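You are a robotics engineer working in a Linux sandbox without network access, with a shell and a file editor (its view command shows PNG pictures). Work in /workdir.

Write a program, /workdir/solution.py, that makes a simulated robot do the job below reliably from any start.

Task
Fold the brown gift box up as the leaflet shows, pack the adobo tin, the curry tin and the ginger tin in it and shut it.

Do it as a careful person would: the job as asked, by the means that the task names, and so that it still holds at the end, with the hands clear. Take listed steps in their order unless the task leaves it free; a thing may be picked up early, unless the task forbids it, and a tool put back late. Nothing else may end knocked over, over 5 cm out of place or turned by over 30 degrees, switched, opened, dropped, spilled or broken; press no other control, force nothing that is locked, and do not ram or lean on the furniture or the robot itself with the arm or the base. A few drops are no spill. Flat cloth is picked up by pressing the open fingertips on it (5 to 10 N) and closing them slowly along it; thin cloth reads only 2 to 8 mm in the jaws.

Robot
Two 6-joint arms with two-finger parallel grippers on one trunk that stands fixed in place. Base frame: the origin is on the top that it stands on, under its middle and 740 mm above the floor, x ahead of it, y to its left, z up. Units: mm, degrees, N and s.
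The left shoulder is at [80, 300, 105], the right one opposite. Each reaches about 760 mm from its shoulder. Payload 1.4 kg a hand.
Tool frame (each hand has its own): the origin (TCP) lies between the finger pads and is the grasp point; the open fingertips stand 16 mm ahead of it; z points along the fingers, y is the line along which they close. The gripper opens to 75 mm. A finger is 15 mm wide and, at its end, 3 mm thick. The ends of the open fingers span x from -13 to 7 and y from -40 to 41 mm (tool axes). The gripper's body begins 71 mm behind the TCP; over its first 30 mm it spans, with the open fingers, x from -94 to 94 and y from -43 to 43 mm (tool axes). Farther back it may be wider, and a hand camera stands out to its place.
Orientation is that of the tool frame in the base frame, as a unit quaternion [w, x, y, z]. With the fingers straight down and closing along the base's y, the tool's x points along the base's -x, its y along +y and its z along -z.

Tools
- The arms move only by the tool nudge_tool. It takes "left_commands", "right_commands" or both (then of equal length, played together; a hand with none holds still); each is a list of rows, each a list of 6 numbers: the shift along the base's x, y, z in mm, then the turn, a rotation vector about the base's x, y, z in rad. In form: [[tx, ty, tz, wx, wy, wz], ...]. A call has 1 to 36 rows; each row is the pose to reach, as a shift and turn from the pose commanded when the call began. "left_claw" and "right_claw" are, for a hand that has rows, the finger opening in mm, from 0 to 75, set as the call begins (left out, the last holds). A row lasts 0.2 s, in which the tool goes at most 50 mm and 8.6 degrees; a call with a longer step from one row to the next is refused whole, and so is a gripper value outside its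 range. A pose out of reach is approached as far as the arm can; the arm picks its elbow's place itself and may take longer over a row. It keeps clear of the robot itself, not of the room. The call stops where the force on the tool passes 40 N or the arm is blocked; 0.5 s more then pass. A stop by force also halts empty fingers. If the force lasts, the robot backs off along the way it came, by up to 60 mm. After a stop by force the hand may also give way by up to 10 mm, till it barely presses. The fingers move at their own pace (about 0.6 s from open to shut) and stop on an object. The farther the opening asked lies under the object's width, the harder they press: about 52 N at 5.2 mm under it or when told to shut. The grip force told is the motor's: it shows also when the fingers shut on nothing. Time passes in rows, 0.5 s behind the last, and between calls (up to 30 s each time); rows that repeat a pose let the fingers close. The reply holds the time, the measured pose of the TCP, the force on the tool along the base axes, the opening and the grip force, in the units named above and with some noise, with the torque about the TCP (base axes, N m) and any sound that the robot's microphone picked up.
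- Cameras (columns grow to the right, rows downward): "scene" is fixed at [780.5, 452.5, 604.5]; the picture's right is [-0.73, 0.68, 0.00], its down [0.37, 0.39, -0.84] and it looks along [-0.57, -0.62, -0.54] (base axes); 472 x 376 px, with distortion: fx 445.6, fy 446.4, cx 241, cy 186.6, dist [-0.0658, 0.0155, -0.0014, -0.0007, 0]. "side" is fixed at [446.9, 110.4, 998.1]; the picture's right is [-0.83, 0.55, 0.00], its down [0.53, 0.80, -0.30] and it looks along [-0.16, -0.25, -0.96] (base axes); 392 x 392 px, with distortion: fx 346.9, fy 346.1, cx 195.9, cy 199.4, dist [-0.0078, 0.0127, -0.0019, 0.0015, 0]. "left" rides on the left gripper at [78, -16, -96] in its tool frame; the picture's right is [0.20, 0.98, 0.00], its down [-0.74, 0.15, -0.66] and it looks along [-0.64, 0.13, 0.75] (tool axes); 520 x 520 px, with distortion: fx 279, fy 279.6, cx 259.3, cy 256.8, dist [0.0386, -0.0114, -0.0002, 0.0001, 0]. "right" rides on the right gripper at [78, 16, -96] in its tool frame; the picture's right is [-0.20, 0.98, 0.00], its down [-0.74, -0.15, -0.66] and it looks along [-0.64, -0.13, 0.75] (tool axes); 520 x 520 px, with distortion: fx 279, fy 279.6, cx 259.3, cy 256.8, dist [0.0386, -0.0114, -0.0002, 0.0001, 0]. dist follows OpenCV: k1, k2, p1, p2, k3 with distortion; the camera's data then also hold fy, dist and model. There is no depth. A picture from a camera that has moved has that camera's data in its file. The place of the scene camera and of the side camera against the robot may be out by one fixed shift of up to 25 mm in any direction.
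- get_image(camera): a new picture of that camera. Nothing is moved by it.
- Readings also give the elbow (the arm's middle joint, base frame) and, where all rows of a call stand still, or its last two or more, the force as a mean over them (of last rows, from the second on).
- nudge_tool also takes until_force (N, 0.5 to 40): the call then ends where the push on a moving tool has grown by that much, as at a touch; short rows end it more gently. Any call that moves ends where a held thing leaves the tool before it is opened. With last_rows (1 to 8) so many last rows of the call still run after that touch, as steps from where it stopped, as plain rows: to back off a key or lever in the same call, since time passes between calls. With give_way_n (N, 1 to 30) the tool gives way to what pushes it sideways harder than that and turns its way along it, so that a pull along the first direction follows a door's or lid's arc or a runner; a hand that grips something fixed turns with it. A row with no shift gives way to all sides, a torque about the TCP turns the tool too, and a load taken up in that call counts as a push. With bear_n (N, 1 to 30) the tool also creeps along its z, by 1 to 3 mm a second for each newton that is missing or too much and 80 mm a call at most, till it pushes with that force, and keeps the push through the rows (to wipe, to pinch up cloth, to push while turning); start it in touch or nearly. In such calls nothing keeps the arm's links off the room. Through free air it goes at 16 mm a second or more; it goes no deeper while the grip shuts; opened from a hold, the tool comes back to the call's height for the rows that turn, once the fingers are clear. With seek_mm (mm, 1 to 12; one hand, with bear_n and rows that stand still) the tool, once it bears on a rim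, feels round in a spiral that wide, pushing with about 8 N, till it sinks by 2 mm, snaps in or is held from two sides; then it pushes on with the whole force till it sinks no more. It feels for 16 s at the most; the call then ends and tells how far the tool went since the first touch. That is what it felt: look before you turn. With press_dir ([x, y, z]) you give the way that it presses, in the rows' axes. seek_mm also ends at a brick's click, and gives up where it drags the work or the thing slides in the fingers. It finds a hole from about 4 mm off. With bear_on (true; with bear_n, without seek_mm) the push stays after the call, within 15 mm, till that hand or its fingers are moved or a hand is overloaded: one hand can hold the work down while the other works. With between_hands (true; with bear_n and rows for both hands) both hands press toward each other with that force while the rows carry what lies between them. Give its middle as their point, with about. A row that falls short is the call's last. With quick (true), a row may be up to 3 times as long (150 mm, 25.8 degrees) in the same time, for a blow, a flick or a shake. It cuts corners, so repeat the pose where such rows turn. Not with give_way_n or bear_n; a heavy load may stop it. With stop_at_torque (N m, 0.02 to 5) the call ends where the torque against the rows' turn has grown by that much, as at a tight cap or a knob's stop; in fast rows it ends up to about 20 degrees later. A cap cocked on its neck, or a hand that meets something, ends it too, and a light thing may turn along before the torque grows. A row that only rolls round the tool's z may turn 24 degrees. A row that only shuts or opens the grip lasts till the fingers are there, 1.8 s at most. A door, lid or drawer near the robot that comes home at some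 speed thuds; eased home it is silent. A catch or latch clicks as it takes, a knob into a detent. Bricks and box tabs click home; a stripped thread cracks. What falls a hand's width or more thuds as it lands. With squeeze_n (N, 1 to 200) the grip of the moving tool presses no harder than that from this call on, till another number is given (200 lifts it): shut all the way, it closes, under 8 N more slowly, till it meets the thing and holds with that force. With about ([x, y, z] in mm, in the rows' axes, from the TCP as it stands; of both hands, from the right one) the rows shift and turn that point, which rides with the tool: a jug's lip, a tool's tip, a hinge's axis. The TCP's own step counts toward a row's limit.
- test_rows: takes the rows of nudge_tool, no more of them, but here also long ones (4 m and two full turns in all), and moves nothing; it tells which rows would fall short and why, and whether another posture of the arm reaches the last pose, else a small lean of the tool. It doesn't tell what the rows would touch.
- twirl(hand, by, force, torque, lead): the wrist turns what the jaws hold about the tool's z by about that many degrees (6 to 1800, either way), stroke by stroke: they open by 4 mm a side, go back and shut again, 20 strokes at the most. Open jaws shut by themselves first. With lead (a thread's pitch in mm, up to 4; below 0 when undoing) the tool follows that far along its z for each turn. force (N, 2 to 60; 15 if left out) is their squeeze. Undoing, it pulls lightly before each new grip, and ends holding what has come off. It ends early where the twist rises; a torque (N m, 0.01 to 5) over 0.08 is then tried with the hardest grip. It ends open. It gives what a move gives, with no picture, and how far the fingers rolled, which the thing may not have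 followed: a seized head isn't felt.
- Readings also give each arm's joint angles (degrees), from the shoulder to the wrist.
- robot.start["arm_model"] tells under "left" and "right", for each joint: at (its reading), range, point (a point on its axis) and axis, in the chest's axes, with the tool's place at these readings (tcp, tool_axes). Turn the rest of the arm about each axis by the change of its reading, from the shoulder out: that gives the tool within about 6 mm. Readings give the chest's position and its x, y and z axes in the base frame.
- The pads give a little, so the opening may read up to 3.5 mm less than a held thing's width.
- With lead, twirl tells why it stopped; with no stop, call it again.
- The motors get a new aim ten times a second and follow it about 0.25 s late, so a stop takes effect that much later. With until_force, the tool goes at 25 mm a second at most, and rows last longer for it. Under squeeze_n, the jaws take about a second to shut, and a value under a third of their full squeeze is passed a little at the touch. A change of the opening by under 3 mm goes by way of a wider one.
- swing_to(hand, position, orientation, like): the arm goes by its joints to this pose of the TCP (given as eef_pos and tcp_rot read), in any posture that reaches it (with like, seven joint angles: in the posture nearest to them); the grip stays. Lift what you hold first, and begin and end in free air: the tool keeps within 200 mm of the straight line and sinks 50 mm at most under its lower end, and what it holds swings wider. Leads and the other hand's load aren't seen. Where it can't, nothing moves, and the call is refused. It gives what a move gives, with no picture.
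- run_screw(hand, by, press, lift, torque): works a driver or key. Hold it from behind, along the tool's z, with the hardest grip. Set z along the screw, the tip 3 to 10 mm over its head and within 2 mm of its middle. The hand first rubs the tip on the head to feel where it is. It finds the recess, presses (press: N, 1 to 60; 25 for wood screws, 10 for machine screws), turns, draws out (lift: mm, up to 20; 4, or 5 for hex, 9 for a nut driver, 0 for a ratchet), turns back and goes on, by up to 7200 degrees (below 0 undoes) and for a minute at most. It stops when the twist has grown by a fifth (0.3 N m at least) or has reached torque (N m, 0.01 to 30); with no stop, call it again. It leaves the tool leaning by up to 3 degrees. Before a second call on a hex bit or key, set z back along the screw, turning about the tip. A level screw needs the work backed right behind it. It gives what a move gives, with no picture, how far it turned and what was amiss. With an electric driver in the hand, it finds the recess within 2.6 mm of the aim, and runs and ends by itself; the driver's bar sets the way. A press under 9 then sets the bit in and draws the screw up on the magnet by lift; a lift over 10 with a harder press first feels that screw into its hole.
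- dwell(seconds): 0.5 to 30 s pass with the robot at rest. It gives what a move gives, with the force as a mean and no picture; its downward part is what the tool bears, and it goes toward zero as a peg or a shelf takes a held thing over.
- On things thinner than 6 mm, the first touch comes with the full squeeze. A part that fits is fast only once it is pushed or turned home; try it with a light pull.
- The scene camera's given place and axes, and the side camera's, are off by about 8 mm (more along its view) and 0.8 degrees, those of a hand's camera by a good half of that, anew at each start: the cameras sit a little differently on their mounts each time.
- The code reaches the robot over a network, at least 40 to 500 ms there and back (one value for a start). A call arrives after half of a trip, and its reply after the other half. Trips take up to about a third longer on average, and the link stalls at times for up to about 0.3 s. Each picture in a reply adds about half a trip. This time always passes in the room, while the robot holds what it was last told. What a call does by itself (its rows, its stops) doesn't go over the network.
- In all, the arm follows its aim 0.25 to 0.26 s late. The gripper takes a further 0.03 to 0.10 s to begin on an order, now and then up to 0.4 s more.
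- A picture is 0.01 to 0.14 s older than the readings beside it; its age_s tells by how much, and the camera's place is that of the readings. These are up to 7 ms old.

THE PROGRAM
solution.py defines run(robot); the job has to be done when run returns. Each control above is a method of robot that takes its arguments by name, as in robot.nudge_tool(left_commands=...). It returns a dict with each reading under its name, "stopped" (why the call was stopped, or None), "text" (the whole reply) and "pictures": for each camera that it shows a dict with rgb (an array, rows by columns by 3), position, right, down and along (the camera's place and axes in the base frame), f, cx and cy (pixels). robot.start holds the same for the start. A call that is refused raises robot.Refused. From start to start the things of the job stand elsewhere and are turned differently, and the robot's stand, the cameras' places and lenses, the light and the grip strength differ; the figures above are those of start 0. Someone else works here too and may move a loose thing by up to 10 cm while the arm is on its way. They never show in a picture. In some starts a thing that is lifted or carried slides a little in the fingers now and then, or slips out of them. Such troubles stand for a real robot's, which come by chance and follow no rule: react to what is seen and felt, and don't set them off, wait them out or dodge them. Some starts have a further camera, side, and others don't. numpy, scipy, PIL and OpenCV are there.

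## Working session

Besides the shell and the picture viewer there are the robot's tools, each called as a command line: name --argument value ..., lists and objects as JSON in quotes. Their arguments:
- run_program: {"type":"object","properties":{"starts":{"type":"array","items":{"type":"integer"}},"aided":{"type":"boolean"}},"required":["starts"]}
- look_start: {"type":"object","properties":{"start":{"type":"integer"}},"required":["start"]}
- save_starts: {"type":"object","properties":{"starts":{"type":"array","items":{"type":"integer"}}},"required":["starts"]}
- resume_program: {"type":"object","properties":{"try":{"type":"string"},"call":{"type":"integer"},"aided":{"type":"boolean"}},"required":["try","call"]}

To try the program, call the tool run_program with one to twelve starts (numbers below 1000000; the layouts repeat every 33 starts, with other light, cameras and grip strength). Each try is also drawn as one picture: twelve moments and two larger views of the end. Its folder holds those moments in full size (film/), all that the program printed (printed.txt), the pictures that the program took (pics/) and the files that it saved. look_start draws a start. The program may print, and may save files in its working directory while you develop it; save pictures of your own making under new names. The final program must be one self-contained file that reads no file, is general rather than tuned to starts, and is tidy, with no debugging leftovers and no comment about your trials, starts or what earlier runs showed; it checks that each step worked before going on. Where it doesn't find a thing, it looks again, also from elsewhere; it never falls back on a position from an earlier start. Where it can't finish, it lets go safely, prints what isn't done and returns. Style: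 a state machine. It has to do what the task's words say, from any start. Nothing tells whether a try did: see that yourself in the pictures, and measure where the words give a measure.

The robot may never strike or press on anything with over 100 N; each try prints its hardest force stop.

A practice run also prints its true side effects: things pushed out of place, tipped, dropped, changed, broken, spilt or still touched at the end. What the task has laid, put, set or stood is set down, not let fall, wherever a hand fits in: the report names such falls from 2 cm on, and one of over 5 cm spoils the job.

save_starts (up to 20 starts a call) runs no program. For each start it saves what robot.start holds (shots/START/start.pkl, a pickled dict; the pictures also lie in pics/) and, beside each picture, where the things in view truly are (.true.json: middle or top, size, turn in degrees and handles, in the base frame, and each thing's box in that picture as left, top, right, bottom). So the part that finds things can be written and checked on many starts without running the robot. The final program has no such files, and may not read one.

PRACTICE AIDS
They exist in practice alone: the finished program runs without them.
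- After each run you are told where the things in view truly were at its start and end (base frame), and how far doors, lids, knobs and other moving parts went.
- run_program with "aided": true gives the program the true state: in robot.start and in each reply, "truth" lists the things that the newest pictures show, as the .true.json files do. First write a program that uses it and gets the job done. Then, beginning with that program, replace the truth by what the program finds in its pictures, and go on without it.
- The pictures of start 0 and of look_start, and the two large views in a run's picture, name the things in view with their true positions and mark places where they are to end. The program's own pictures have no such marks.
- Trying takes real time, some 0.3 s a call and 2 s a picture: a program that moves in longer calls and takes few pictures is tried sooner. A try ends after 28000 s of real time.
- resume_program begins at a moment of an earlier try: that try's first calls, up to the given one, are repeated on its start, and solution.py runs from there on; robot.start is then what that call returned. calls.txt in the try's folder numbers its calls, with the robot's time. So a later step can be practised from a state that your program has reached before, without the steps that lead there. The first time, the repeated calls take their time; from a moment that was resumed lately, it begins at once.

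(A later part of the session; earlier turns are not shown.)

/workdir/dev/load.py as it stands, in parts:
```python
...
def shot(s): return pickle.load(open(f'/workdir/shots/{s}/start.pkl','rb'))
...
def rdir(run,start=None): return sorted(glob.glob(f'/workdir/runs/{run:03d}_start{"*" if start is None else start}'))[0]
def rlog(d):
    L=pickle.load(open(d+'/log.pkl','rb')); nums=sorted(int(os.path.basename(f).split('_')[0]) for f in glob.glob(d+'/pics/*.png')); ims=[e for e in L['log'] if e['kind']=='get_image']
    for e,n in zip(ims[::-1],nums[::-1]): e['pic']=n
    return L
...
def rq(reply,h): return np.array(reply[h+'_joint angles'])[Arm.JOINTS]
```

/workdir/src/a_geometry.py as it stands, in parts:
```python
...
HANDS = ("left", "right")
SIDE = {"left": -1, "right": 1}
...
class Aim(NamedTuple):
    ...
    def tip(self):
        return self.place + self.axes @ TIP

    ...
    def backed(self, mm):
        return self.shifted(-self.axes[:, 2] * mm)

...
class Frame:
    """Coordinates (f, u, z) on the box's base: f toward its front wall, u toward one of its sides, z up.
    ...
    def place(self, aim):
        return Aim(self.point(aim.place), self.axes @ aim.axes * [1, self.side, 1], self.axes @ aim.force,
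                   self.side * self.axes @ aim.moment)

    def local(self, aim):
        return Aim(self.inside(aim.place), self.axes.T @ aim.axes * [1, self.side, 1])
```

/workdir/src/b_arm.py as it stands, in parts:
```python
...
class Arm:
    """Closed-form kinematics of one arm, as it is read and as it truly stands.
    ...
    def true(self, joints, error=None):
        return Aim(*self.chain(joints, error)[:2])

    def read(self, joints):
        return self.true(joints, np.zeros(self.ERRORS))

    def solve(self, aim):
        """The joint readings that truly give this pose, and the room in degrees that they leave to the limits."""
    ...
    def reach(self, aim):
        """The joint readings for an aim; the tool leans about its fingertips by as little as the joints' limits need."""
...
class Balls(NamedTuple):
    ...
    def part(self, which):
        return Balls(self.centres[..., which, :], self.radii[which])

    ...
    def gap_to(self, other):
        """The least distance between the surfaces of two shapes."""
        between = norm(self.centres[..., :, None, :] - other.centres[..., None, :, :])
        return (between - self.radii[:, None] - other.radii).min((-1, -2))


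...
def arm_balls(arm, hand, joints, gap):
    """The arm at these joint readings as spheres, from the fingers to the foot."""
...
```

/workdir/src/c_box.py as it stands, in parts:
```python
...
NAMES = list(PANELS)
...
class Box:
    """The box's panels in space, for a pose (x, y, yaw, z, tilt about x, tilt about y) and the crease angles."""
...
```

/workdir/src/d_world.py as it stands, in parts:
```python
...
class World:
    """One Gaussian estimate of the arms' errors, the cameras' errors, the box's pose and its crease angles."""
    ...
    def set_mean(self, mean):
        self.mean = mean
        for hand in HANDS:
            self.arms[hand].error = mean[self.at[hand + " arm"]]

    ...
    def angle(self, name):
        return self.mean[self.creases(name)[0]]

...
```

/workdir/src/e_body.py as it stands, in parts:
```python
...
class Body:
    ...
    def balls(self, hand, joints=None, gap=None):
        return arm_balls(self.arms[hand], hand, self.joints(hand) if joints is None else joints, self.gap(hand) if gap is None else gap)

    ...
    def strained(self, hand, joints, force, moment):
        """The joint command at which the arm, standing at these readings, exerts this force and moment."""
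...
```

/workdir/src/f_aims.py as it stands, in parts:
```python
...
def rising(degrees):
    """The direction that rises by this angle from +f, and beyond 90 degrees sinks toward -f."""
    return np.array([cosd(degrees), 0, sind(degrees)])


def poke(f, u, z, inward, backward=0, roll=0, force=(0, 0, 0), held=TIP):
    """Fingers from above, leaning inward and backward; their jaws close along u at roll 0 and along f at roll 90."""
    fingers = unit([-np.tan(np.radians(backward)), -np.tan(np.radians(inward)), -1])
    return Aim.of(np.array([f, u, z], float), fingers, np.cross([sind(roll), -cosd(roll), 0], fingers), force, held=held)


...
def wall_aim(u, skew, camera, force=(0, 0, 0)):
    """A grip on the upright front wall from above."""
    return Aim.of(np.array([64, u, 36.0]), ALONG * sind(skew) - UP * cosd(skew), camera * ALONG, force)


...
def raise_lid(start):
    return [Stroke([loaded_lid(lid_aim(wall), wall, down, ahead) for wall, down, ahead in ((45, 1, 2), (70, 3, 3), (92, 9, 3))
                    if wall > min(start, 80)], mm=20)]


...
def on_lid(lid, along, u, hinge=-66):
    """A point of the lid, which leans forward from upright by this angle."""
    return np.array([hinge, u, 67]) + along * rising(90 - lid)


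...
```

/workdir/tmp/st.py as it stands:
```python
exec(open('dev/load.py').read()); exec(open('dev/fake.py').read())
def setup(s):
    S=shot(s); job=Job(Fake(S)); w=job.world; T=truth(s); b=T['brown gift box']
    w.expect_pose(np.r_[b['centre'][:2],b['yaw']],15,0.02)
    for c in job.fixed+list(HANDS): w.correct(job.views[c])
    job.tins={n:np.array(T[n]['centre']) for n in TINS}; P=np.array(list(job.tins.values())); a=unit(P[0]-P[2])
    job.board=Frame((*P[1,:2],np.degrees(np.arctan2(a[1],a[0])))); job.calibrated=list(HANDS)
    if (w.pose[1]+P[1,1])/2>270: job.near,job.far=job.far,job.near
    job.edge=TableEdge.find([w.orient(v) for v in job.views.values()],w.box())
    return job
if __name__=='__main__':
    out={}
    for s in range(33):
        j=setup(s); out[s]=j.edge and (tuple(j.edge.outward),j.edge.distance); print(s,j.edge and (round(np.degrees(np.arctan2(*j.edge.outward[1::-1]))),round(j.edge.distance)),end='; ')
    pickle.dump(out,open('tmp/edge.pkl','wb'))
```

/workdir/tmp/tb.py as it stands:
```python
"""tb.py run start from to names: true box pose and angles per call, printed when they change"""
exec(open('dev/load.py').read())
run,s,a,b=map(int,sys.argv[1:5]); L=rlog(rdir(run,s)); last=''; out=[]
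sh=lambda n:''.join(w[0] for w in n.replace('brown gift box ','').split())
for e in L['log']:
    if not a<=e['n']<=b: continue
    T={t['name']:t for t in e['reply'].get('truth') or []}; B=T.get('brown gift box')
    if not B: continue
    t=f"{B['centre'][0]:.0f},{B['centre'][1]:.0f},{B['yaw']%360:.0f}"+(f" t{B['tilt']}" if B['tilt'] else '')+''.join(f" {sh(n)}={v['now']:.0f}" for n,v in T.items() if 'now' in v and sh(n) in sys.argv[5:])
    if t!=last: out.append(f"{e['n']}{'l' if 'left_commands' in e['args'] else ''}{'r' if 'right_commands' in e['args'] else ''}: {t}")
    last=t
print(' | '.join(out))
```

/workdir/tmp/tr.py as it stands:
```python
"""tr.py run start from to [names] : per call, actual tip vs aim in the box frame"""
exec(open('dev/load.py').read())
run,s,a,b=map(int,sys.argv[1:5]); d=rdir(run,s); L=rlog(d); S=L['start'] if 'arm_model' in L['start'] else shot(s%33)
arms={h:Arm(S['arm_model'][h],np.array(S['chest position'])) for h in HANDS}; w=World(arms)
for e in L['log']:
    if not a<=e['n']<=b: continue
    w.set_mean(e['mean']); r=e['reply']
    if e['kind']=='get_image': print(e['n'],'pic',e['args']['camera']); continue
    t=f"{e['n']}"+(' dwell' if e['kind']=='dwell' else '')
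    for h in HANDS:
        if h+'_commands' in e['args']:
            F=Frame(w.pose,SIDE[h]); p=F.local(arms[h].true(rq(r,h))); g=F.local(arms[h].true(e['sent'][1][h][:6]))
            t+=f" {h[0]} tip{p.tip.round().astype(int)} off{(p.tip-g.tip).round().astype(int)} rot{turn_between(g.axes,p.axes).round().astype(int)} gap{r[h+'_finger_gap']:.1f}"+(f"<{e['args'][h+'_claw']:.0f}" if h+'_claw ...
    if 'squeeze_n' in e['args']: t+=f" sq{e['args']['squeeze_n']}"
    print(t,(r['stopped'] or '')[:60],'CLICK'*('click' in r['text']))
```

```bash
cd /workdir && sed -n 5,16p runs/094_start24/notes.txt | cut -c1-150; python3 tmp/tr.py 94 24 178 186 | grep -v pic;  python3 tmp/tb.py 94 24 178 200 low lwt liw; echo; python3 tmp/tr.py 94 16 158 172 | grep -v pic; python3 tmp/tb.py 94 16 158 180 row rwt riw; echo; python3 tmp/tb.py 94 1 172 190 low lwt liw; echo; python3 tmp/tb.py 94 31 150 190 row rwt riw; python3 tmp/tb.py 94 2 160 190 low lwt liw
```

```text
   station [366.  -4. 112.] room 25
== 44 lift_ear
   station [375.  -4.  90.] room 25
61 L 373,7,93 e-7,-3,-0 lfe=51/48
== 61 bend_front
   STOP 67 stopped in row 6 (right hand): the force on the tool passed its limit at 40 N (the readings are from after the stop); the commande
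TROUBLE stopped in row 6 (right hand): the force on the tool passed its limit at 40 N (the readings are from after the stop); the commanded pose is no
== 67 recover
78 L 373,7,93 e-7,-3,-0
== 78 bend_front
   station [318. -79. 103.] room 25
94 L 305,-71,103 e-7,-3,-0 fr=30/31
178 r tip[64 64 41] off[-2  2  5] rot[1 1 1] gap1.7  
179 l tip[  1 216  12] off[1 1 0] rot[0 0 0] gap0.0  
180 l tip[ -1 209  39] off[-1  4 -6] rot[ 1 -1 -1] gap0.0 r tip[63 57 28] off[-3  1 -2] rot[0 1 0] gap1.7  
181 l tip[ -1 110  99] off[-1 -5  4] rot[-1  1  0] gap0.0  
182 l tip[ -8 127  98] off[ 0 -5  1] rot[-1  0  0] gap60.4<60  
183 l tip[-2 85 59] off[ 0  0 -4] rot[1 0 0] gap60.5  
184 l tip[-2 87 44] off[-1  1  1] rot[0 0 0] gap50.2<50  
185 l tip[-1 88 38] off[-1 -2  8] rot[-1  1  0] gap32.9<34  
186 l tip[-1 92 37] off[-1  2  7] rot[0 0 0] gap24.2<24 sq200  
178r: 314,-256,270 t7 liw=1 lwt=1 low=0 | 180lr: 314,-252,269 liw=9 lwt=10 low=18 | 181l: 315,-253,268 liw=4 lwt=5 low=86 | 182l: 315,-253,268 liw=4 lwt=5 low=90 | 183l: 315,-253,268 lwt=89 liw=11 low=90 | 184l: 315,-253,268 lwt=97 liw=26 low=90 | 185l: 315,-253,268 liw=43 lwt=99 low=90 | 186l: 315,-253,268 lwt=99 liw=56 low=90 | 188l: 315,-253,268 lwt=93 liw=69 low=90 | 189l: 315,-253,268 lwt=92 liw=70 low=90 | 190l: 315,-252,268 lwt=94 liw=62 low=89 | 191l: 315,-252,268 lwt=95 liw=62 low=89 | 192l: 315,-252,268 lwt=89 liw=74 low=90 | 193l: 315,-252,268 lwt=88 liw=75 low=90 | 194l: 315,-252,268 lwt=89 liw=68 low=89 | 196l: 315,-252,268 lwt=87 liw=77 low=90 | 197l: 315,-252,268 lwt=86 liw=78 low=90 | 198l: 315,-252,268 lwt=85 liw=70 low=88 | 200l: 315,-252,268 lwt=84 liw=81 low=90

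158 r tip[  1 264  52] off[ 1 -1  2] rot[0 0 0] gap0.0<0  
160 l tip[64 64 40] off[-2  2  5] rot[0 1 0] gap1.9  
161 r tip[  0 216  11] off[ 0  1 -1] rot[0 0 0] gap0.0  
162 l tip[65 56 27] off[-1 -1 -2] rot[-1  0  0] gap1.9 r tip[ -1 209  39] off[-1  4 -6] rot[ 1 -1 -1] gap0.0  
163 r tip[ -2 110 100] off[-2 -5  5] rot[-2  0  0] gap0.0  
164 r tip[ -7 129  97] off[ 1 -3 -1] rot[0 0 0] gap59.5<60  
165 r tip[-2 90 58] off[ 0  5 -5] rot[1 0 0] gap59.5  
166 r tip[ 0 90 44] off[1 4 1] rot[1 0 0] gap49.8<50  
167 r tip[-1 90 39] off[-1  0  9] rot[-1  1  0] gap34.6<34  
168 r tip[-3 95 37] off[-3  5  7] rot[ 1  1 -1] gap27.0<24 sq200 stopped in row 2 (right hand): the held thing left the tool; 
169 l tip[65 56 27] off[-1 -1 -2] rot[-1  0  0] gap1.9 r tip[-2 95 37] off[-2  5  7] rot[ 0  1 -1] gap24.1  
170 r tip[-4 97 37] off[-4 -3  1] rot[-2  1  0] gap23.9<24 stopped in row 4 (right hand): the held thing left the tool; 
171 l tip[65 56 27] off[-1 -1 -2] rot[-1  0  0] gap1.9 r tip[-3 96 37] off[-3 -4  1] rot[-1  1  1] gap23.9  
172 r tip[-3 98 37] off[-3 -2  1] rot[-1  1  0] gap18.1<0  
158r: 284,238,273 riw=0 rwt=0 row=1 | 160l: 286,241,273 t7 riw=0 rwt=0 row=1 | 162lr: 286,236,274 riw=9 rwt=10 row=20 | 163r: 286,236,274 riw=4 rwt=5 row=87 | 164r: 286,236,274 riw=4 rwt=4 row=90 | 165r: 286,236,274 rwt=92 riw=10 row=90 | 166r: 286,236,274 rwt=98 riw=27 row=90 | 167r: 286,236,274 riw=42 rwt=98 row=90 | 168r: 286,236,274 rwt=98 riw=54 row=90 | 169lr: 286,236,274 riw=57 rwt=98 row=89 | 170r: 286,236,274 riw=58 rwt=98 row=89 | 172r: 286,236,274 riw=74 rwt=90 row=90 | 173r: 286,236,274 riw=76 rwt=88 row=90 | 174r: 286,236,274 riw=69 rwt=88 row=89 | 176r: 286,236,274 riw=77 rwt=87 row=90 | 177r: 286,236,274 riw=78 rwt=86 row=90 | 178r: 286,236,274 riw=68 row=89 rwt=90 | 180r: 286,235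,274 riw=81 row=90 rwt=84

172: 307,-257,269 liw=0 lwt=1 low=0 | 173r: 307,-259,269 t8 liw=0 lwt=1 low=0 | 175lr: 309,-255,268 liw=10 lwt=10 low=18 | 176l: 309,-255,268 liw=4 lwt=5 low=86 | 177l: 309,-255,268 liw=4 lwt=5 low=89 | 178l: 309,-255,268 lwt=94 liw=10 low=90 | 179l: 309,-255,268 lwt=98 liw=27 low=88 | 180l: 309,-255,268 liw=43 lwt=98 low=89 | 181l: 309,-255,268 liw=58 low=90 lwt=98 | 182l: 309,-255,268 liw=59 low=90 lwt=98 | 183l: 309,-255,268 liw=72 low=90 lwt=91 | 184l: 309,-255,268 liw=73 low=90 lwt=90 | 185l: 309,-255,268 liw=66 low=89 lwt=90 | 186l: 309,-255,268 lwt=90 liw=65 low=89 | 187l: 310,-255,268 lwt=88 liw=76 low=90 | 188l: 310,-255,268 lwt=87 liw=77 low=90 | 189l: 310,-255,268 lwt=86 liw=69 low=88 | 190l: 310,-255,268 liw=69 lwt=90 low=89

150: 299,258,273 rwt=0 row=1 riw=0 | 152r: 299,258,273 | 154r: 299,258,273 rwt=0 riw=0 row=1 | 157r: 297,257,272 row=1 rwt=0 riw=0 | 158r: 297,257,272 rwt=0 riw=0 row=1 | 159r: 297,257,272 riw=0 rwt=0 row=1 | 161l: 297,260,272 t7 riw=0 rwt=0 row=1 | 162r: 297,261,272 t7 riw=0 rwt=0 row=0 | 163lr: 298,256,273 riw=9 rwt=10 row=19 | 164r: 298,256,273 riw=4 rwt=5 row=86 | 165r: 298,256,273 riw=4 rwt=5 row=89 | 166r: 298,256,273 rwt=92 riw=10 row=90 | 167r: 298,256,273 rwt=98 riw=30 row=89 | 168r: 298,256,273 riw=51 row=89 rwt=98 | 169r: 298,256,273 riw=58 row=90 rwt=99 | 171r: 298,256,273 riw=70 row=90 rwt=92 | 172r: 298,256,273 riw=72 row=90 rwt=91 | 173r: 298,256,273 riw=66 row=89 rwt=91 | 175r: 298,256,273 riw=80 row=90 rwt=85 | 176r: 298,256,273 riw=82 row=90 rwt=84 | 177r: 298,256,273 riw=74 row=88 rwt=84 | 178r: 298,256,273 riw=74 row=89 rwt=86 | 179r: 298,256,273 riw=112 row=90 rwt=68 | 181r: 298,256,273 riw=99 row=90 rwt=82 | 183r: 298,256,273 riw=98 row=90 rwt=81 | 184r: 298,256,273 rwt=81 riw=98 row=90 |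 186r: 298,256,273 rwt=94 riw=86 row=90 | 187r: 298,256,273 rwt=93 row=90 riw=86
160l: 295,-254,270 lwt=0 liw=0 low=0 | 161l: 295,-254,270 liw=0 lwt=0 low=0 | 163r: 297,-256,269 t8 liw=0 lwt=0 low=0 | 165lr: 297,-253,268 liw=9 lwt=10 low=18 | 166l: 297,-254,268 liw=4 lwt=4 low=86 | 167l: 297,-254,268 liw=4 lwt=5 low=89 | 168l: 297,-254,268 lwt=92 liw=10 low=90 | 169l: 297,-254,268 lwt=98 liw=27 low=89 | 170l: 297,-254,268 liw=43 lwt=98 low=89 | 171l: 297,-254,268 lwt=98 liw=57 low=89 | 172l: 297,-254,268 liw=58 lwt=98 low=89 | 174l: 297,-254,268 lwt=91 liw=72 low=90 | 175l: 298,-254,268 lwt=88 liw=75 low=90 | 176l: 298,-254,268 liw=66 low=89 lwt=92 | 178l: 297,-254,268 liw=79 low=90 lwt=86 | 179l: 297,-254,268 liw=82 low=90 lwt=84 | 180l: 297,-254,268 liw=72 low=89 lwt=86 | 182l: 297,-254,268 liw=85 low=90 lwt=81 | 183l: 297,-254,268 liw=87 low=90 lwt=80 | 184l: 297,-254,268 liw=76 low=89 lwt=83 | 186l: 298,-253,268 liw=108 low=90 lwt=72 | 188l: 298,-253,268 liw=98 low=90 lwt=83 | 190l: 298,-253,268 liw=97 low=90 lwt=83
```

```bash
cd /workdir && cat > tmp/pinch.py <<'EOF'
exec(open('dev/load.py').read())
for d in sorted(sum((glob.glob(f'runs/{int(r):03d}_*') for r in sys.argv[1:]),[])):
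    L=rlog(d); st=[(int(a),b) for a,b in re.findall(r'== (\d+) (\w+)',open(d+'/notes.txt').read())]+[(9999,'')]
    S=L['start'] if 'arm_model' in L['start'] else shot(int(d.split('start')[1])%33)
    arms={h:Arm(S['arm_model'][h],np.array(S['chest position'])) for h in HANDS}; w=World(arms)
    for (a,n),(b,_) in zip(st,st[1:]):
        if n!='roll_side': continue
        t=''; on=None
        for e in L['log']:
            if not a<e['n']<=b or e['kind']!='nudge_tool': continue
            for h in HANDS:
                if e['args'].get(h+'_claw')==24: on=h
                if on==h and e['args'].get(h+'_claw')==0 and not 'squeeze_n' in e['args']:
                    w.set_mean(e['mean']); p=Frame(w.pose,SIDE[h]).local(arms[h].true(rq(e['reply'],h))).tip
                    t+=f" {e['n']}:g{e['reply'][h+'_finger_gap']:.0f} F{e['reply'][h+'_grasp_force']:.0f} u{p[1]:.0f}z{p[2]:.0f};"
                if on==h and e['args'].get(h+'_claw')==30: on=None; t+=' press'
            if 'click' in e['reply']['text']: t+=' CLICK'
        if t: print(d[5:],t)
EOF
python3 tmp/pinch.py 94
```

```text
094_start1  183:g18 F45 u95z36; 187:g17 F53 u97z40; 191:g17 F52 u96z36; 195:g16 F44 u96z39;
094_start1  243:g9 F52 u99z36; CLICK press
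094_start1  308:g8 F52 u101z37; CLICK press
094_start16  172:g18 F42 u98z37; 176:g18 F51 u98z37; 180:g18 F48 u98z35; 184:g17 F48 u98z35;
094_start16  234:g8 F50 u99z37; CLICK press
094_start16  294:g18 F45 u99z35; 298:g16 F50 u100z36; 302:g13 F42 u101z38; 306:g12 F48 u101z39; press
094_start16  356:g8 F51 u101z34; CLICK press
094_start2  174:g18 F53 u95z37; 178:g17 F54 u96z36; 182:g16 F56 u96z36; 186:g8 F56 u100z35; CLICK press
094_start2  250:g17 F52 u97z38; 254:g13 F50 u99z40; 258:g12 F48 u99z39; 262:g8 F56 u101z40; CLICK press
094_start24  188:g18 F54 u96z36; 192:g18 F59 u96z38; 196:g17 F58 u96z37; 200:g16 F57 u97z40;
094_start24  250:g0 F40 u93z68; 254:g0 F45 u91z68; 258:g0 F45 u92z69; 262:g0 F45 u93z68;
094_start24  311:g0 F45 u93z69; 315:g0 F45 u98z68; 319:g0 F46 u95z68; 323:g0 F46 u97z68;
094_start24  371:g8 F58 u98z36; CLICK press
094_start24  433:g15 F55 u96z41; 437:g9 F35 u100z40; 443:g8 F59 u99z41; CLICK press
094_start29  229:g8 F54 u103z27; CLICK press
094_start29  289:g8 F53 u101z38; CLICK press
094_start31  171:g19 F55 u95z34; 175:g18 F48 u97z36; 179:g9 F55 u100z37; CLICK press
094_start31  243:g17 F49 u98z36; 247:g8 F54 u102z38; CLICK press
094_start7  217:g18 F60 u99z34; 221:g16 F59 u101z35; 225:g8 F60 u105z35; CLICK press
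094_start7  288:g17 F51 u99z37; 292:g14 F57 u99z38; 296:g8 F60 u102z38; CLICK press
```

```bash
cd /workdir && python3 tmp/tr.py 94 24 240 250 | grep -v pic;  python3 tmp/tb.py 94 24 236 250 low lwt liw lfe lbe; echo; python3 tmp/tr.py 94 24 362 371 | grep -v pic;  python3 tmp/tb.py 94 24 358 371 low lwt liw; python3 tmp/tb.py 94 1 232 243 low lwt liw; python3 - <<'EOF'
exec(open('dev/load.py').read())
L=rlog(rdir(94,24)); S=L['start']; arms={h:Arm(S['arm_model'][h],np.array(S['chest position'])) for h in HANDS}; w=World(arms)
for e in L['log']:
    if e['n'] in (67,79,80,81,82,83,84,85) and e['kind']=='nudge_tool' and 'right_commands' in e['args']:
        w.set_mean(e['mean']); B=arm_balls(arms['right'],'right',rq(e['reply'],'right'),e['reply']['right_finger_gap']); z=B.centres[:41,2]-B.radii[:41]
        print(e['n'],Frame(w.pose,-1).local(arms['right'].true(rq(e['reply'],'right'))).tip.round(),z.argmin(),z.min().round(),e['reply']['right_wrist_force'],w.angle('left front ear').round())
EOF
```

```text
240 l tip[-66  92  42] off[ 2  2 -6] rot[ 1 -2  1] gap0.1  
241 l tip[-102  170   47] off[-2  0 -3] rot[0 0 0] gap0.1  
242 l tip[ -7 148 103] off[ 0 -3  2] rot[0 0 0] gap60.5<60  
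244 l tip[ -7 149 103] off[ 0 -2  2] rot[0 0 0] gap60.5<60  
245 l tip[-12  96  65] off[-10  11   2] rot[ 2  2 -1] gap60.5  
246 l tip[-12  98  65] off[-11  12  22] rot[1 3 0] gap50.1<50  
247 l tip[-12 100  67] off[-12  10  37] rot[ 0  4 -1] gap34.4<34  
248 l tip[-13  87  70] off[-13  -3  40] rot[-3  4 -1] gap24.7<24 sq200  
249 l tip[-16  94  68] off[-16  -6  32] rot[-3  5  0] gap24.7<24  
250 l tip[-14  93  68] off[-14  -7  32] rot[-3  5 -1] gap0.0<0  
236: 313,-255,270 lwt=56 liw=47 low=51 lbe=89 | 237l: 313,-255,269 lbe=89 lwt=56 low=51 liw=47 | 240l: 312,-255,270 lbe=89 liw=47 low=52 lwt=56 | 241l: 312,-255,270 lbe=89 lwt=56 low=52 liw=47 | 242l: 312,-255,270 lwt=56 liw=47 low=52 lbe=89 | 245l: 313,-255,269 liw=51 lwt=64 low=67 lbe=88 | 246l: 313,-255,269 liw=54 lwt=61 low=70 lbe=92 | 247l: 313,-255,269 lwt=59 liw=57 low=74 lbe=95 | 248l: 313,-255,269 lwt=57 liw=47 low=90 lbe=95 | 249l: 313,-255,269 lwt=62 liw=47 low=85 lbe=95 | 250l: 313,-256,269 liw=49 lwt=65 low=72 lbe=90

362 l tip[-100  170   47] off[ 0  0 -3] rot[0 0 0] gap0.0  
363 l tip[ -6 150 100] off[ 1  0 -1] rot[0 0 0] gap60.0<60  
365 l tip[ -6 150 101] off[1 0 0] rot[0 0 0] gap60.0<60  
366 l tip[-2 87 55] off[ 0  3 -8] rot[ 1 -1  0] gap59.9  
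367 l tip[-2 89 50] off[-1  3  8] rot[0 0 0] gap50.4<50  
368 l tip[ 0 88 26] off[ 0 -2 -4] rot[0 0 0] gap34.3<34  
369 l tip[ 1 92 24] off[ 1  2 -6] rot[1 0 0] gap24.0<24 sq200  
370 l tip[-1 92 34] off[-1 -8 -2] rot[-2  0  0] gap24.0<24  
371 l tip[ 0 98 36] off[ 0 -2  0] rot[0 0 0] gap8.4<0  
358l: 314,-251,269 lwt=56 low=51 liw=47 | 361l: 312,-250,270 liw=47 low=52 lwt=56 | 362l: 312,-251,270 lwt=56 low=52 liw=47 | 363l: 312,-251,270 lwt=56 liw=47 low=52 | 366l: 312,-251,270 liw=55 lwt=62 low=78 | 367l: 312,-251,270 liw=70 lwt=54 low=82 | 368l: 312,-251,270 liw=67 low=88 lwt=85 | 369l: 312,-251,270 liw=73 low=89 lwt=90 | 370l: 313,-252,269 liw=72 low=89 lwt=86 | 371l: 313,-252,269 liw=110 low=90 lwt=70
232l: 309,-256,269 lwt=56 low=50 liw=49 | 233l: 307,-255,270 liw=49 low=51 lwt=56 | 234l: 307,-255,269 lwt=56 low=51 liw=49 | 235l: 308,-255,269 lwt=56 liw=49 low=51 | 238l: 308,-255,269 liw=56 lwt=62 low=79 | 239l: 308,-255,269 liw=74 lwt=54 low=83 | 240l: 308,-255,269 liw=72 low=88 lwt=83 | 241l: 308,-255,269 liw=77 low=89 lwt=86 | 242l: 309,-256,268 liw=80 low=89 lwt=80 | 243l: 309,-256,268 liw=110 low=90 lwt=70
67 [ 84. 122.  17.] 9 2.0 [-3.1, 0.1, -0.4] 50.0
79 [ 91. 144.  51.] 9 35.0 [-8.8, 1.0, -1.9] 48.0
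83 [ 93. 145.  54.] 9 38.0 [-10.3, 1.4, -1.6] 49.0
84 [ 86. 118.  18.] 9 1.0 [5.1, -2.8, 2.2] 49.0
85 [91. 99. 24.] 9 22.0 [-11.0, -3.4, -1.3] 49.0
```

```bash
cd /workdir && sed -n 1,18p runs/094_start0/notes.txt | cut -c1-120; python3 - <<'EOF'
exec(open('dev/load.py').read())
L=rlog(rdir(94,0)); last=None
S=L['start']; arms={h:Arm(S['arm_model'][h],np.array(S['chest position'])) for h in HANDS}; w=World(arms)
for e in L['log']:
    if 50<=e['n']<=100 and e['kind']=='nudge_tool':
        T={x['name']:x for x in e['reply'].get('truth') or []}; b=[x for n,x in T.items() if 'board' in n]; B=T.get('brown gift box')
        w.set_mean(e['mean'])
        print(e['n'],[h[0]+str(arms[h].true(rq(e['reply'],h)).tip.round().astype(int)) for h in HANDS if h+'_commands' in e['args']],b and (b[0]['centre'][:2],b[0]['yaw']),B and (B['centre'][:2],B['yaw']))
print(b[0]['size'] if b else '')
EOF
```

```text
== 0 survey
== 33 drag_to_edge
   station [ 351. -137.   59.] room 9
45 L 345,-151,60 e-7,-1,-1
   station [ 353. -138.   60.] room 10
57 L 361,-132,62 e-7,-1,-0
   station [ 355. -140.   62.] room 10
== 57 lift_ear
   station [ 284. -245.  106.] room 15
74 L 294,-258,104 e-8,-1,-1 rfe=48/49
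== 74 bend_front
   station [ 295. -235.  108.] room 25
90 L 279,-258,108 e-8,-0,-1 fr=30/31
== 90 turn_round
   station [ 359. -212.  291.] room 25
107 L 355,-210,291 e-8,-2,-1 fr=90/91
== 107 raise_back
121 L 354,-219,289 e-8,-1,-1 fr=53/54 ba=93/93
50 ['r[ 330 -142    2]'] [] ([352.0, -150.0], 61.0)
51 ['r[ 356 -105    3]'] [] ([368.0, -131.0], 62.0)
52 ['r[ 356 -106    5]'] [] ([368.0, -131.0], 62.0)
53 ['r[ 358 -106   62]'] [] ([368.0, -131.0], 62.0)
56 ['r[ 308 -124   97]'] ([278.0, 175.0], 52.0) ([368.0, -131.0], 62.0)
58 ['r[ 289 -472  129]'] ([278.0, 175.0], 52.0) ([368.0, -131.0], 62.0)
59 ['l[524 -40  57]'] [] ([368.0, -131.0], 62.0)
63 ['l[528 -41  62]'] [] ([368.0, -131.0], 62.0)
64 ['l[504 -79   2]'] [] ([367.0, -132.0], 62.0)
65 ['l[508 -83  30]'] [] ([364.0, -135.0], 59.0)
66 ['l[ 500 -100   36]'] [] ([370.0, -139.0], 62.0)
67 ['l[ 360 -125   39]'] [] ([300.0, -250.0], 106.0)
68 ['l[ 361 -125   39]'] [] ([300.0, -250.0], 106.0)
69 ['l[ 360 -125   41]'] [] ([302.0, -256.0], 105.0)
70 ['l[ 331 -130   76]'] [] ([302.0, -257.0], 105.0)
73 ['l[ 175 -170  130]'] [] ([302.0, -257.0], 105.0)
75 ['l[349 -91  49]'] [] ([302.0, -257.0], 105.0)
79 ['l[347 -92  49]'] [] ([302.0, -257.0], 105.0)
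80 ['l[ 351 -128   16]'] [] ([302.0, -257.0], 105.0)
81 ['l[ 355 -139   21]'] [] ([304.0, -261.0], 105.0)
82 ['l[ 345 -110   21]'] [] ([297.0, -237.0], 108.0)
83 ['l[ 318 -122   32]'] [] ([299.0, -237.0], 108.0)
84 ['l[ 318 -123   34]'] [] ([299.0, -237.0], 108.0)
85 ['l[ 317 -123   34]'] [] ([293.0, -247.0], 108.0)
86 ['l[ 280 -131   89]'] [] ([287.0, -258.0], 109.0)
89 ['l[ 344 -181  173]'] [] ([287.0, -258.0], 109.0)
91 ['l[287 331 131]'] ([257.0, 183.0], 47.0) ([287.0, -258.0], 109.0)
92 ['r[ 368 -229   94]'] ([257.0, 183.0], 47.0) ([287.0, -258.0], 109.0)
96 ['r[ 369 -229   94]'] ([257.0, 183.0], 47.0) ([287.0, -258.0], 109.0)
97 ['r[ 367 -229    4]'] ([257.0, 183.0], 47.0) ([287.0, -258.0], 109.0)
98 ['r[ 335 -241   29]'] ([257.0, 183.0], 47.0) ([282.0, -259.0], 108.0)
99 ['r[ 360 -194   34]'] ([257.0, 183.0], 47.0) ([307.0, -216.0], 109.0)
100 ['r[ 246 -228   39]'] ([257.0, 183.0], 47.0) ([316.0, -203.0], -72.0)
[90.0, 270.0, 8.0]
```

```bash
cd /workdir && sed -n '/^class World/,/^TINS/p' src/d_world.py
```

```text
class World:
    """One Gaussian estimate of the arms' errors, the cameras' errors, the box's pose and its crease angles."""
    ARM_USUAL = [0, 0, 0, 0, 0, 0, 6, 0, -1.5, 0, -0.8, 0, 0, 0, 0.5, 0.27, 0.4, 0.4]
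    ARM_SPREAD = [1.4, 1.4, 1.4, 2, 2, 2, 3.5, 3.5, 2, 0.3, 0.3, 0.7, 0.7, 1, 0.12, 0.12, 0.12, 0.12]
    PARTS = {"left arm": ARM_SPREAD, "right arm": ARM_SPREAD,
             "left": [5] * 3 + [0.4] * 3, "right": [5] * 3 + [0.4] * 3,
             "scene": [16] * 3 + [0.9] * 3, "side": [16] * 3 + [0.9] * 3,
             "shake": [0.6] * 3 + [0.12] * 3,
             "pose": [0, 0, 0, 0.1, 0.02, 0.02], "creases": [0.2] * len(NAMES)}

    def __init__(self, arms):
        self.arms = arms
        spread = np.concatenate(list(self.PARTS.values()))
        ends = np.cumsum([len(part) for part in self.PARTS.values()])
        self.at = {name: np.arange(end - len(part), end) for (name, part), end in zip(self.PARTS.items(), ends)}
        self.covariance = np.diag(spread ** 2)
        self.set_mean(np.r_[self.ARM_USUAL, self.ARM_USUAL, np.zeros(len(spread) - 2 * Arm.ERRORS)])
        self.random = np.random.default_rng(0)

    def set_mean(self, mean):
        self.mean = mean
        for hand in HANDS:
            self.arms[hand].error = mean[self.at[hand + " arm"]]

    def reset(self, indices, values, spreads):
        self.mean[indices] = values
        self.covariance[indices] = self.covariance[:, indices] = 0
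        self.covariance[indices, indices] = np.square(spreads)

    @property
    def pose(self):
        return self.mean[self.at["pose"][:3]]

    def box(self):
        return Box(self.mean[self.at["pose"]], self.mean[self.at["creases"]])

    def angle(self, name):
        return self.mean[self.creases(name)[0]]

    def creases(self, *names):
        return self.at["creases"][np.array([NAMES.index(name) for name in names], int)]

    def expect_pose(self, pose, spread, rocking=0.3):
        """The box is now near this pose, to so many millimetres; it may stand off level by so many degrees."""
        self.reset(self.at["pose"], [*pose, 0, 0, 0], [spread, spread, 0.4 * spread, 1.2 * rocking, rocking, rocking])

    def expect_angles(self, angles, spread):
        self.reset(self.creases(*angles), list(angles.values()), [spread] * len(angles))

    def eye(self, view, mean):
        """The camera's true pose for these values."""
        error, eye = mean[self.at[view.camera]], view.given
        if view.camera not in HANDS:
            return Aim(eye.place + error[:3], turn(error[3:]) @ eye.axes)
        arm, error = self.arms[view.camera], error + mean[self.at["shake"]]
        read, true = arm.read(view.joints), arm.true(view.joints, mean[self.at[view.camera + " arm"]])
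        return Aim(true.place + true.axes @ ((eye.place - read.place) @ read.axes + error[:3]),
                   true.axes @ turn(error[3:]) @ read.axes.T @ eye.axes)

    def orient(self, view):
        view.eye = self.eye(view, self.mean)
        return view

    def eye_motions(self, view):
        """The shift and the turn in radians of the camera for a unit change of each value."""
        motions, eye = np.zeros((6, len(self.mean))), self.eye(view, self.mean)
        parts = [view.camera] + ([view.camera + " arm", "shake"] if view.camera in HANDS else [])
        for index in np.concatenate([self.at[part] for part in parts]):
            moved = self.eye(view, self.mean + 0.1 * (np.arange(len(self.mean)) == index))
            motions[:, index] = np.r_[moved.place - eye.place, np.radians(turn_between(eye.axes, moved.axes))] / 0.1
        return motions

    def effects(self, view, outline, eye_motions):
        """How far each point of an outline moves along its normal for a unit change of each value."""
        effects = -np.c_[outline.slopes, np.cross(outline.points - view.eye.place, outline.slopes)] @ eye_motions
        own = np.r_[self.at["pose"], self.at["creases"]]
        effects[:, own] = np.einsum("nvi,ni->nv", self.box().motions(outline.panels, outline.points), outline.slopes)
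        return effects

    def root(self):
        values, vectors = np.linalg.eigh(self.covariance)
        return vectors * np.sqrt(np.maximum(values, 0))

    def correct(self, view, least=0.45):
        """Fits the box's outline to a picture and keeps the result if it is good; gives the share of points that fit."""
        self.reset(self.at["shake"], 0, self.PARTS["shake"])
        prior, root, eye_motions = self.mean.copy(), self.root(), self.eye_motions(view)
        variables = np.zeros(len(prior))
        for starts, widest in ((48, 70), (6, 12), (1, 5)):
            outline = Outline(self.orient(view), self.box())
            if outline.free.sum() < 8:
                self.set_mean(prior)
                return None
            effects = self.effects(view, outline, eye_motions) @ root
            basis = np.linalg.svd(effects, full_matrices=False)[2][:24].T
            reach = int(min(widest, 4 + 2.5 * np.percentile(norm(effects), 90)))
            offsets, weights = outline.candidates(view, reach)
            guesses = variables @ basis + self.random.normal(size=(starts, basis.shape[1])) * np.linspace(0, reach > 12 or 0.3, starts)[:, None]
            found, trust = best_alignment(effects @ basis, offsets + (effects @ variables)[:, None], weights, outline, guesses,
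                                          np.r_[np.geomspace(reach / 4, 0.3, 8), 0, 0])
            variables = basis @ found
            self.set_mean(prior + root @ variables)
        outline = Outline(self.orient(view), self.box())
        fit = outline.likelihoods(view)[outline.free].mean() if outline.free.any() else 0
        if fit < least:
            self.set_mean(prior)
        else:
            self.covariance = root @ np.linalg.solve(effects.T @ (effects * trust[:, None]) + np.eye(len(prior)), root.T)
        return fit

    def measure(self, effects, misses, noise):
        gain = np.linalg.solve(effects @ self.covariance @ effects.T + noise ** 2 * np.eye(len(misses)), effects @ self.covariance).T
        self.set_mean(self.mean + gain @ misses)
        self.covariance = self.covariance - gain @ effects @ self.covariance

    def search(self, views, centre, spread):
        """The pose within a spread of a centre at which the box best covers what looks like card in the views."""
        box, home, probes = self.box(), Frame(self.pose), []
        inner, outer = box.rim(-8)[::3], box.rim(14)[::3]
        for view in map(self.orient, views):
            beside = outer[np.isinf(box.hits(view.eye.place, outer, 6).min(0))]
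            points = home.inside(np.vstack([inner, beside]))
            signs = np.r_[np.full(len(inner), 1 / len(inner)), np.full(len(beside), -1 / len(beside))]
            probes.append((view, points, signs, (cardness(view.image) - 0.5) * view.uncovered()))
        poses = centre + self.random.uniform(-1, 1, (5000, 3)) * spread
        for scatter in (14, 9, 5, 3, 0):
            frames, scores = Frame(poses), 0
            for view, points, signs, image in probes:
                moved = frames.points(points)
                scores = scores + (view.sample(view.project(moved), image) * view.frames(moved)) @ signs
            best = poses[np.argsort(-scores)[:25]]
            poses = np.vstack([best, np.repeat(best, 20, 0) + self.random.normal(size=(500, 3)) * [1, 1, 0.35] * scatter])
        return best[0]

    def scan(self, views, name, angles):
        """The evidence in these views for each of these angles of a crease."""
        moved, creases = np.flatnonzero(MOVED_BY[:, NAMES.index(name)]), self.mean[self.at["creases"]]
        boxes = [Box(self.mean[self.at["pose"]], np.where(np.array(NAMES) == name, angle, creases)) for angle in angles]
        return np.sum([[Outline(view, box, moved).evidence(view) for box in boxes] for view in map(self.orient, views)], axis=0)

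    def read_creases(self, views, expected):
        """Sets creases to the angles that the views show, else to the expected ones; gives those that they don't show."""
        unseen = []
        for name in sorted(expected, key=NAMES.index):
            angles = np.arange(-55 if "ear" in name or "wing" in name else -5, 116, 2.5)
            evidence = self.scan(views, name, angles)
            scores = evidence - np.minimum(((angles - expected[name]) / 10) ** 2, 4)
            best = scores.argmax()
            if evidence[best] > 3 and scores[best] > scores[abs(angles - angles[best]) > 12].max() + 2:
                self.expect_angles({name: angles[best]}, 2.5)
            else:
                self.expect_angles({name: expected[name]}, 8)
                unseen.append(name)
        return unseen

    def track(self, views, spread, rocking, shapes=()):
        """Finds the box in these views: near its last pose and shape, or farther off or in another shape if that fits clearly better."""
        mean, covariance, last, outcomes = self.mean, self.covariance, self.pose, []

        def suppose(shape):
            self.set_mean(mean.copy())
            self.covariance = covariance.copy()
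            self.expect_angles(shape, 8)

        def judge(pose, width, handicap):
            self.expect_pose(pose, width, rocking)
            for view in views:
                self.correct(view)
            evidence = sum(Outline(self.orient(view), self.box()).evidence(view) for view in views)
            outcomes.append((evidence - handicap, self.mean, self.covariance))

        for shape in ({}, *shapes):
            suppose(shape)
            elsewhere = self.search(views, last, (130, 130, 35))
            judge(last, spread, 3 * bool(shape))
            if norm((elsewhere - self.pose) * [1, 1, 2]) > 14:
                suppose(shape)
                judge(elsewhere, 12, 8)
        _, mean, self.covariance = max(outcomes, key=lambda outcome: outcome[0])
        self.set_mean(mean)

    def sight_fingertips(self, views):
        """Finds the open fingertips in a hand's pictures, which tells how its camera sits; gives whether they were found."""
        view = self.orient(views[-1])
        lit = np.max([(seen.image[..., 0] - seen.image[..., 2]) for seen in views], axis=0)
        tips = np.array([[6, -39, 16], [6, 39, 16]])
        found = []
        for column, row in view.project(self.on_tool(view, tips)).astype(int):
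            patch = lit[max(row - 45, 0):row + 60, max(column - 50, 0):column + 50]
            ground = np.median(patch[:12])
            _, blobs = cv2.connectedComponents((patch < 0.55 * ground).astype(np.uint8))
            finger = blobs == np.bincount(blobs[-1], blobs[-1] > 0).argmax()
            top = finger.any(1).argmax()
            if ground < 30 or top < 4:
                return False
            found.append([np.nonzero(finger[top:top + 2])[1].mean() + max(column - 50, 0), top - 0.5 + max(row - 45, 0)])
        self.reset(self.at["shake"], 0, self.PARTS["shake"])
        points, mount = self.on_tool(self.orient(view), tips), self.at[view.camera]
        slopes = np.swapaxes(view.project(points[:, None] + np.eye(3)) - view.project(points)[:, None], 1, 2).reshape(4, 3)
        effects = np.zeros((4, len(self.mean)))
        effects[:, mount] = -np.c_[slopes, np.cross(np.repeat(points, 2, 0) - view.eye.place, slopes)] @ self.eye_motions(view)[:, mount]
        self.measure(effects, (found - view.project(points)).ravel(), 1.0)
        return True

    def gain(self, view, parts):
        """How much a picture from this view would tell about these values."""
        outline = Outline(self.orient(view), self.box())
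        if outline.free.sum() < 25:
            return 0
        effects = self.effects(view, outline, self.eye_motions(view)) * (np.sqrt(outline.shares) / outline.noise)[:, None]
        root = self.root()
        after = root @ np.linalg.solve(root.T @ effects.T @ effects @ root + np.eye(len(root)), root.T)
        before, after = (np.linalg.slogdet(c[np.ix_(parts, parts)] + 0.01 * np.eye(len(parts)))[1] for c in (self.covariance, after))
        return before - after

    def on_tool(self, view, points):
        tool = self.arms[view.camera].true(view.joints)
        return tool.place + points @ tool.axes.T


TINS = {"adobo tin": (135, 35), "curry tin": (17, 12), "ginger tin": (268, 32)}
```

```bash
cd /workdir && cat > tmp/lt.py <<'EOF'
__name__='x'; exec(open('tmp/st.py').read())
import itertools
j=setup(2); 
def boxat(pose,lid,flap=0):
    a=dict.fromkeys(NAMES,90.); a.update(base=0,lid=lid,flap=flap); return Box(np.r_[pose,0,0,0],np.array([a[n] for n in NAMES]))
res=[]
for along,u,inw,back,roll in itertools.product((100,115),(45,65,80),(35,45,55),(0,10,22),(60,90)):
    worst=[]
    for pose in ((345,-109,272),(357,-120,271),(400,-130,270)):
        for hand in ('left',):
            rs,cs=[],[]
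            for lid in (33,45,60,86):
                f,_,z=on_lid(lid,along,u)+2.5*rising(180-lid); aim=Frame(pose,SIDE[hand]).place(poke(f,u,z,inw,back,roll))
                q,room=j.body.arms[hand].solve(aim); B=j.body.balls(hand,q,0); keep=[i for i in range(41) if i not in (0,1,9,10)]
                rs.append(room); cs.append(boxat(pose,lid).gap_to(B.part(keep)))
            worst.append((min(rs),min(cs),cs))
    res.append((min(min(w[0] for w in worst),3*min(w[1] for w in worst)),along,u,inw,back,roll,np.round([w[0] for w in worst]),np.round(worst[0][2])))
for r in sorted(res,key=lambda r:-r[0])[:14]: print(round(r[0]),*r[1:])
EOF
python3 tmp/lt.py
```

```text
25 115 80 45 0 60 [39. 37. 29.] [ 8. 10. 14. 17.]
21 115 80 45 0 90 [40. 38. 32.] [ 7.  9. 13. 17.]
20 115 80 55 0 60 [46. 46. 44.] [ 7. 10. 13. 15.]
20 100 80 55 0 60 [46. 45. 43.] [ 7. 10. 13. 15.]
18 100 80 45 0 60 [41. 39. 31.] [ 6. 10. 14. 17.]
18 115 80 55 0 90 [47. 47. 44.] [ 6.  9. 12. 15.]
18 100 80 55 0 90 [47. 46. 44.] [ 6.  9. 12. 15.]
17 115 80 45 10 60 [47. 46. 40.] [ 6.  8. 12. 17.]
15 100 80 45 0 90 [42. 40. 33.] [ 5.  9. 13. 17.]
15 115 80 35 0 90 [26. 24. 15.] [ 7. 10. 15. 19.]
15 115 80 45 10 90 [48. 47. 42.] [ 5.  8. 11. 16.]
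14 100 80 35 0 90 [29. 26. 17.] [ 5. 10. 15. 19.]
13 100 80 35 0 60 [27. 24. 13.] [ 6. 11. 16. 19.]
13 115 65 35 0 90 [26. 24. 13.] [ 4.  9. 14. 19.]
```

```bash
cd /workdir && cat > tmp/lt.py <<'EOF'
__name__='x'; exec(open('tmp/st.py').read())
import itertools
j=setup(2); A=j.body.arms
for pose in ((321,-237,286),(355,-210,291),(333,-184,287)):
  for cam in (1,-1):
    t=''
    for u,skew in ((0,0),(35,0),(50,0),(35,-15)):
        qn,room=A['right'].solve(Frame(pose,1).place(wall_aim(u,skew,cam))); N=j.body.balls('right',qn,3); cs=[]
        qb=A['right'].solve(Frame(pose,1).place(wall_aim(u,skew,cam)).backed(85))[0]; NB=j.body.balls('right',qb,60)
        aim=Frame(pose,-1).place(raise_lid(0)[0].aims[-1]); q=A['left'].reach(aim); c=j.body.strained('left',q,aim.force,aim.moment)
        t+=f" u{u},{skew}: room{room:.0f} "+'/'.join(f"{j.body.balls('left',x,3).gap_to(n):.0f}" for x in (q,c) for n in (N,NB))
    print(pose,cam,t)
def boxat(pose,lid,flap=0):
    a=dict.fromkeys(NAMES,90.); a.update(base=0,lid=lid,flap=flap); return Box(np.r_[pose,0,0,0],np.array([a[n] for n in NAMES]))
for along,u,inw,back,roll in ((110,78,48,-12,75),(110,70,48,-12,75),(110,75,45,-20,75),(110,75,48,0,75),(108,40,40,0,90),(108,40,45,-10,75)):
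    t=''
    for pose in ((345,-109,272),(400,-130,270)):
        rs,cs=[],[]
        for lid in (33,45,66,88):
            f,_,z=on_lid(lid,along,u)+2.5*rising(180-lid); aim=Frame(pose,-1).place(poke(f,u,z,inw,back,roll))
            q,room=A['left'].solve(aim); B=j.body.balls('left',q,0); keep=[i for i in range(41) if i not in (0,1,9,10)]
            rs.append(room); cs.append(boxat(pose,lid,-15).gap_to(B.part(keep)))
        t+=f" room{np.round(rs)}"
    print(along,u,inw,back,roll,t,np.round(cs))
EOF
python3 tmp/lt.py
```

```text
(321, -237, 286) 1  u0,0: room28 17/10/7/19 u35,0: room28 50/48/49/45 u50,0: room27 66/66/68/57 u35,-15: room17 83/87/77/86
(321, -237, 286) -1  u0,0: room28 74/30/37/35 u35,0: room29 80/55/62/56 u50,0: room29 85/68/72/67 u35,-15: room25 91/99/81/104
(355, -210, 291) 1  u0,0: room29 19/13/11/19 u35,0: room29 52/50/52/45 u50,0: room25 67/66/70/58 u35,-15: room17 83/87/77/87
(355, -210, 291) -1  u0,0: room29 74/30/38/35 u35,0: room29 80/55/63/56 u50,0: room29 85/68/73/67 u35,-15: room25 91/99/82/104
(333, -184, 287) 1  u0,0: room29 12/5/0/20 u35,0: room29 42/39/40/46 u50,0: room29 57/56/57/58 u35,-15: room27 83/87/79/86
(333, -184, 287) -1  u0,0: room27 74/30/39/34 u35,0: room29 80/55/65/55 u50,0: room29 85/68/74/66 u35,-15: room28 91/99/82/103
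110 78 48 -12 75  room[33. 39. 47. 48.] room[20. 28. 40. 45.] [ 8. 12. 16. 15.]
110 70 48 -12 75  room[34. 40. 48. 48.] room[20. 28. 41. 46.] [ 5. 10. 15. 14.]
110 75 45 -20 75  room[19. 26. 37. 45.] room[-15.   9.  25.  36.] [ 6. 14. 17. 15.]
110 75 48 0 75  room[45. 50. 55. 56.] room[36. 42. 52. 52.] [ 3.  8. 13. 15.]
108 40 40 0 90  room[34. 40. 49. 59.] room[22. 30. 41. 52.] [-5.  5. 14. 18.]
108 40 45 -10 75  room[32. 38. 48. 53.] room[ 6. 25. 38. 49.] [ 4. 10. 15. 15.]
```

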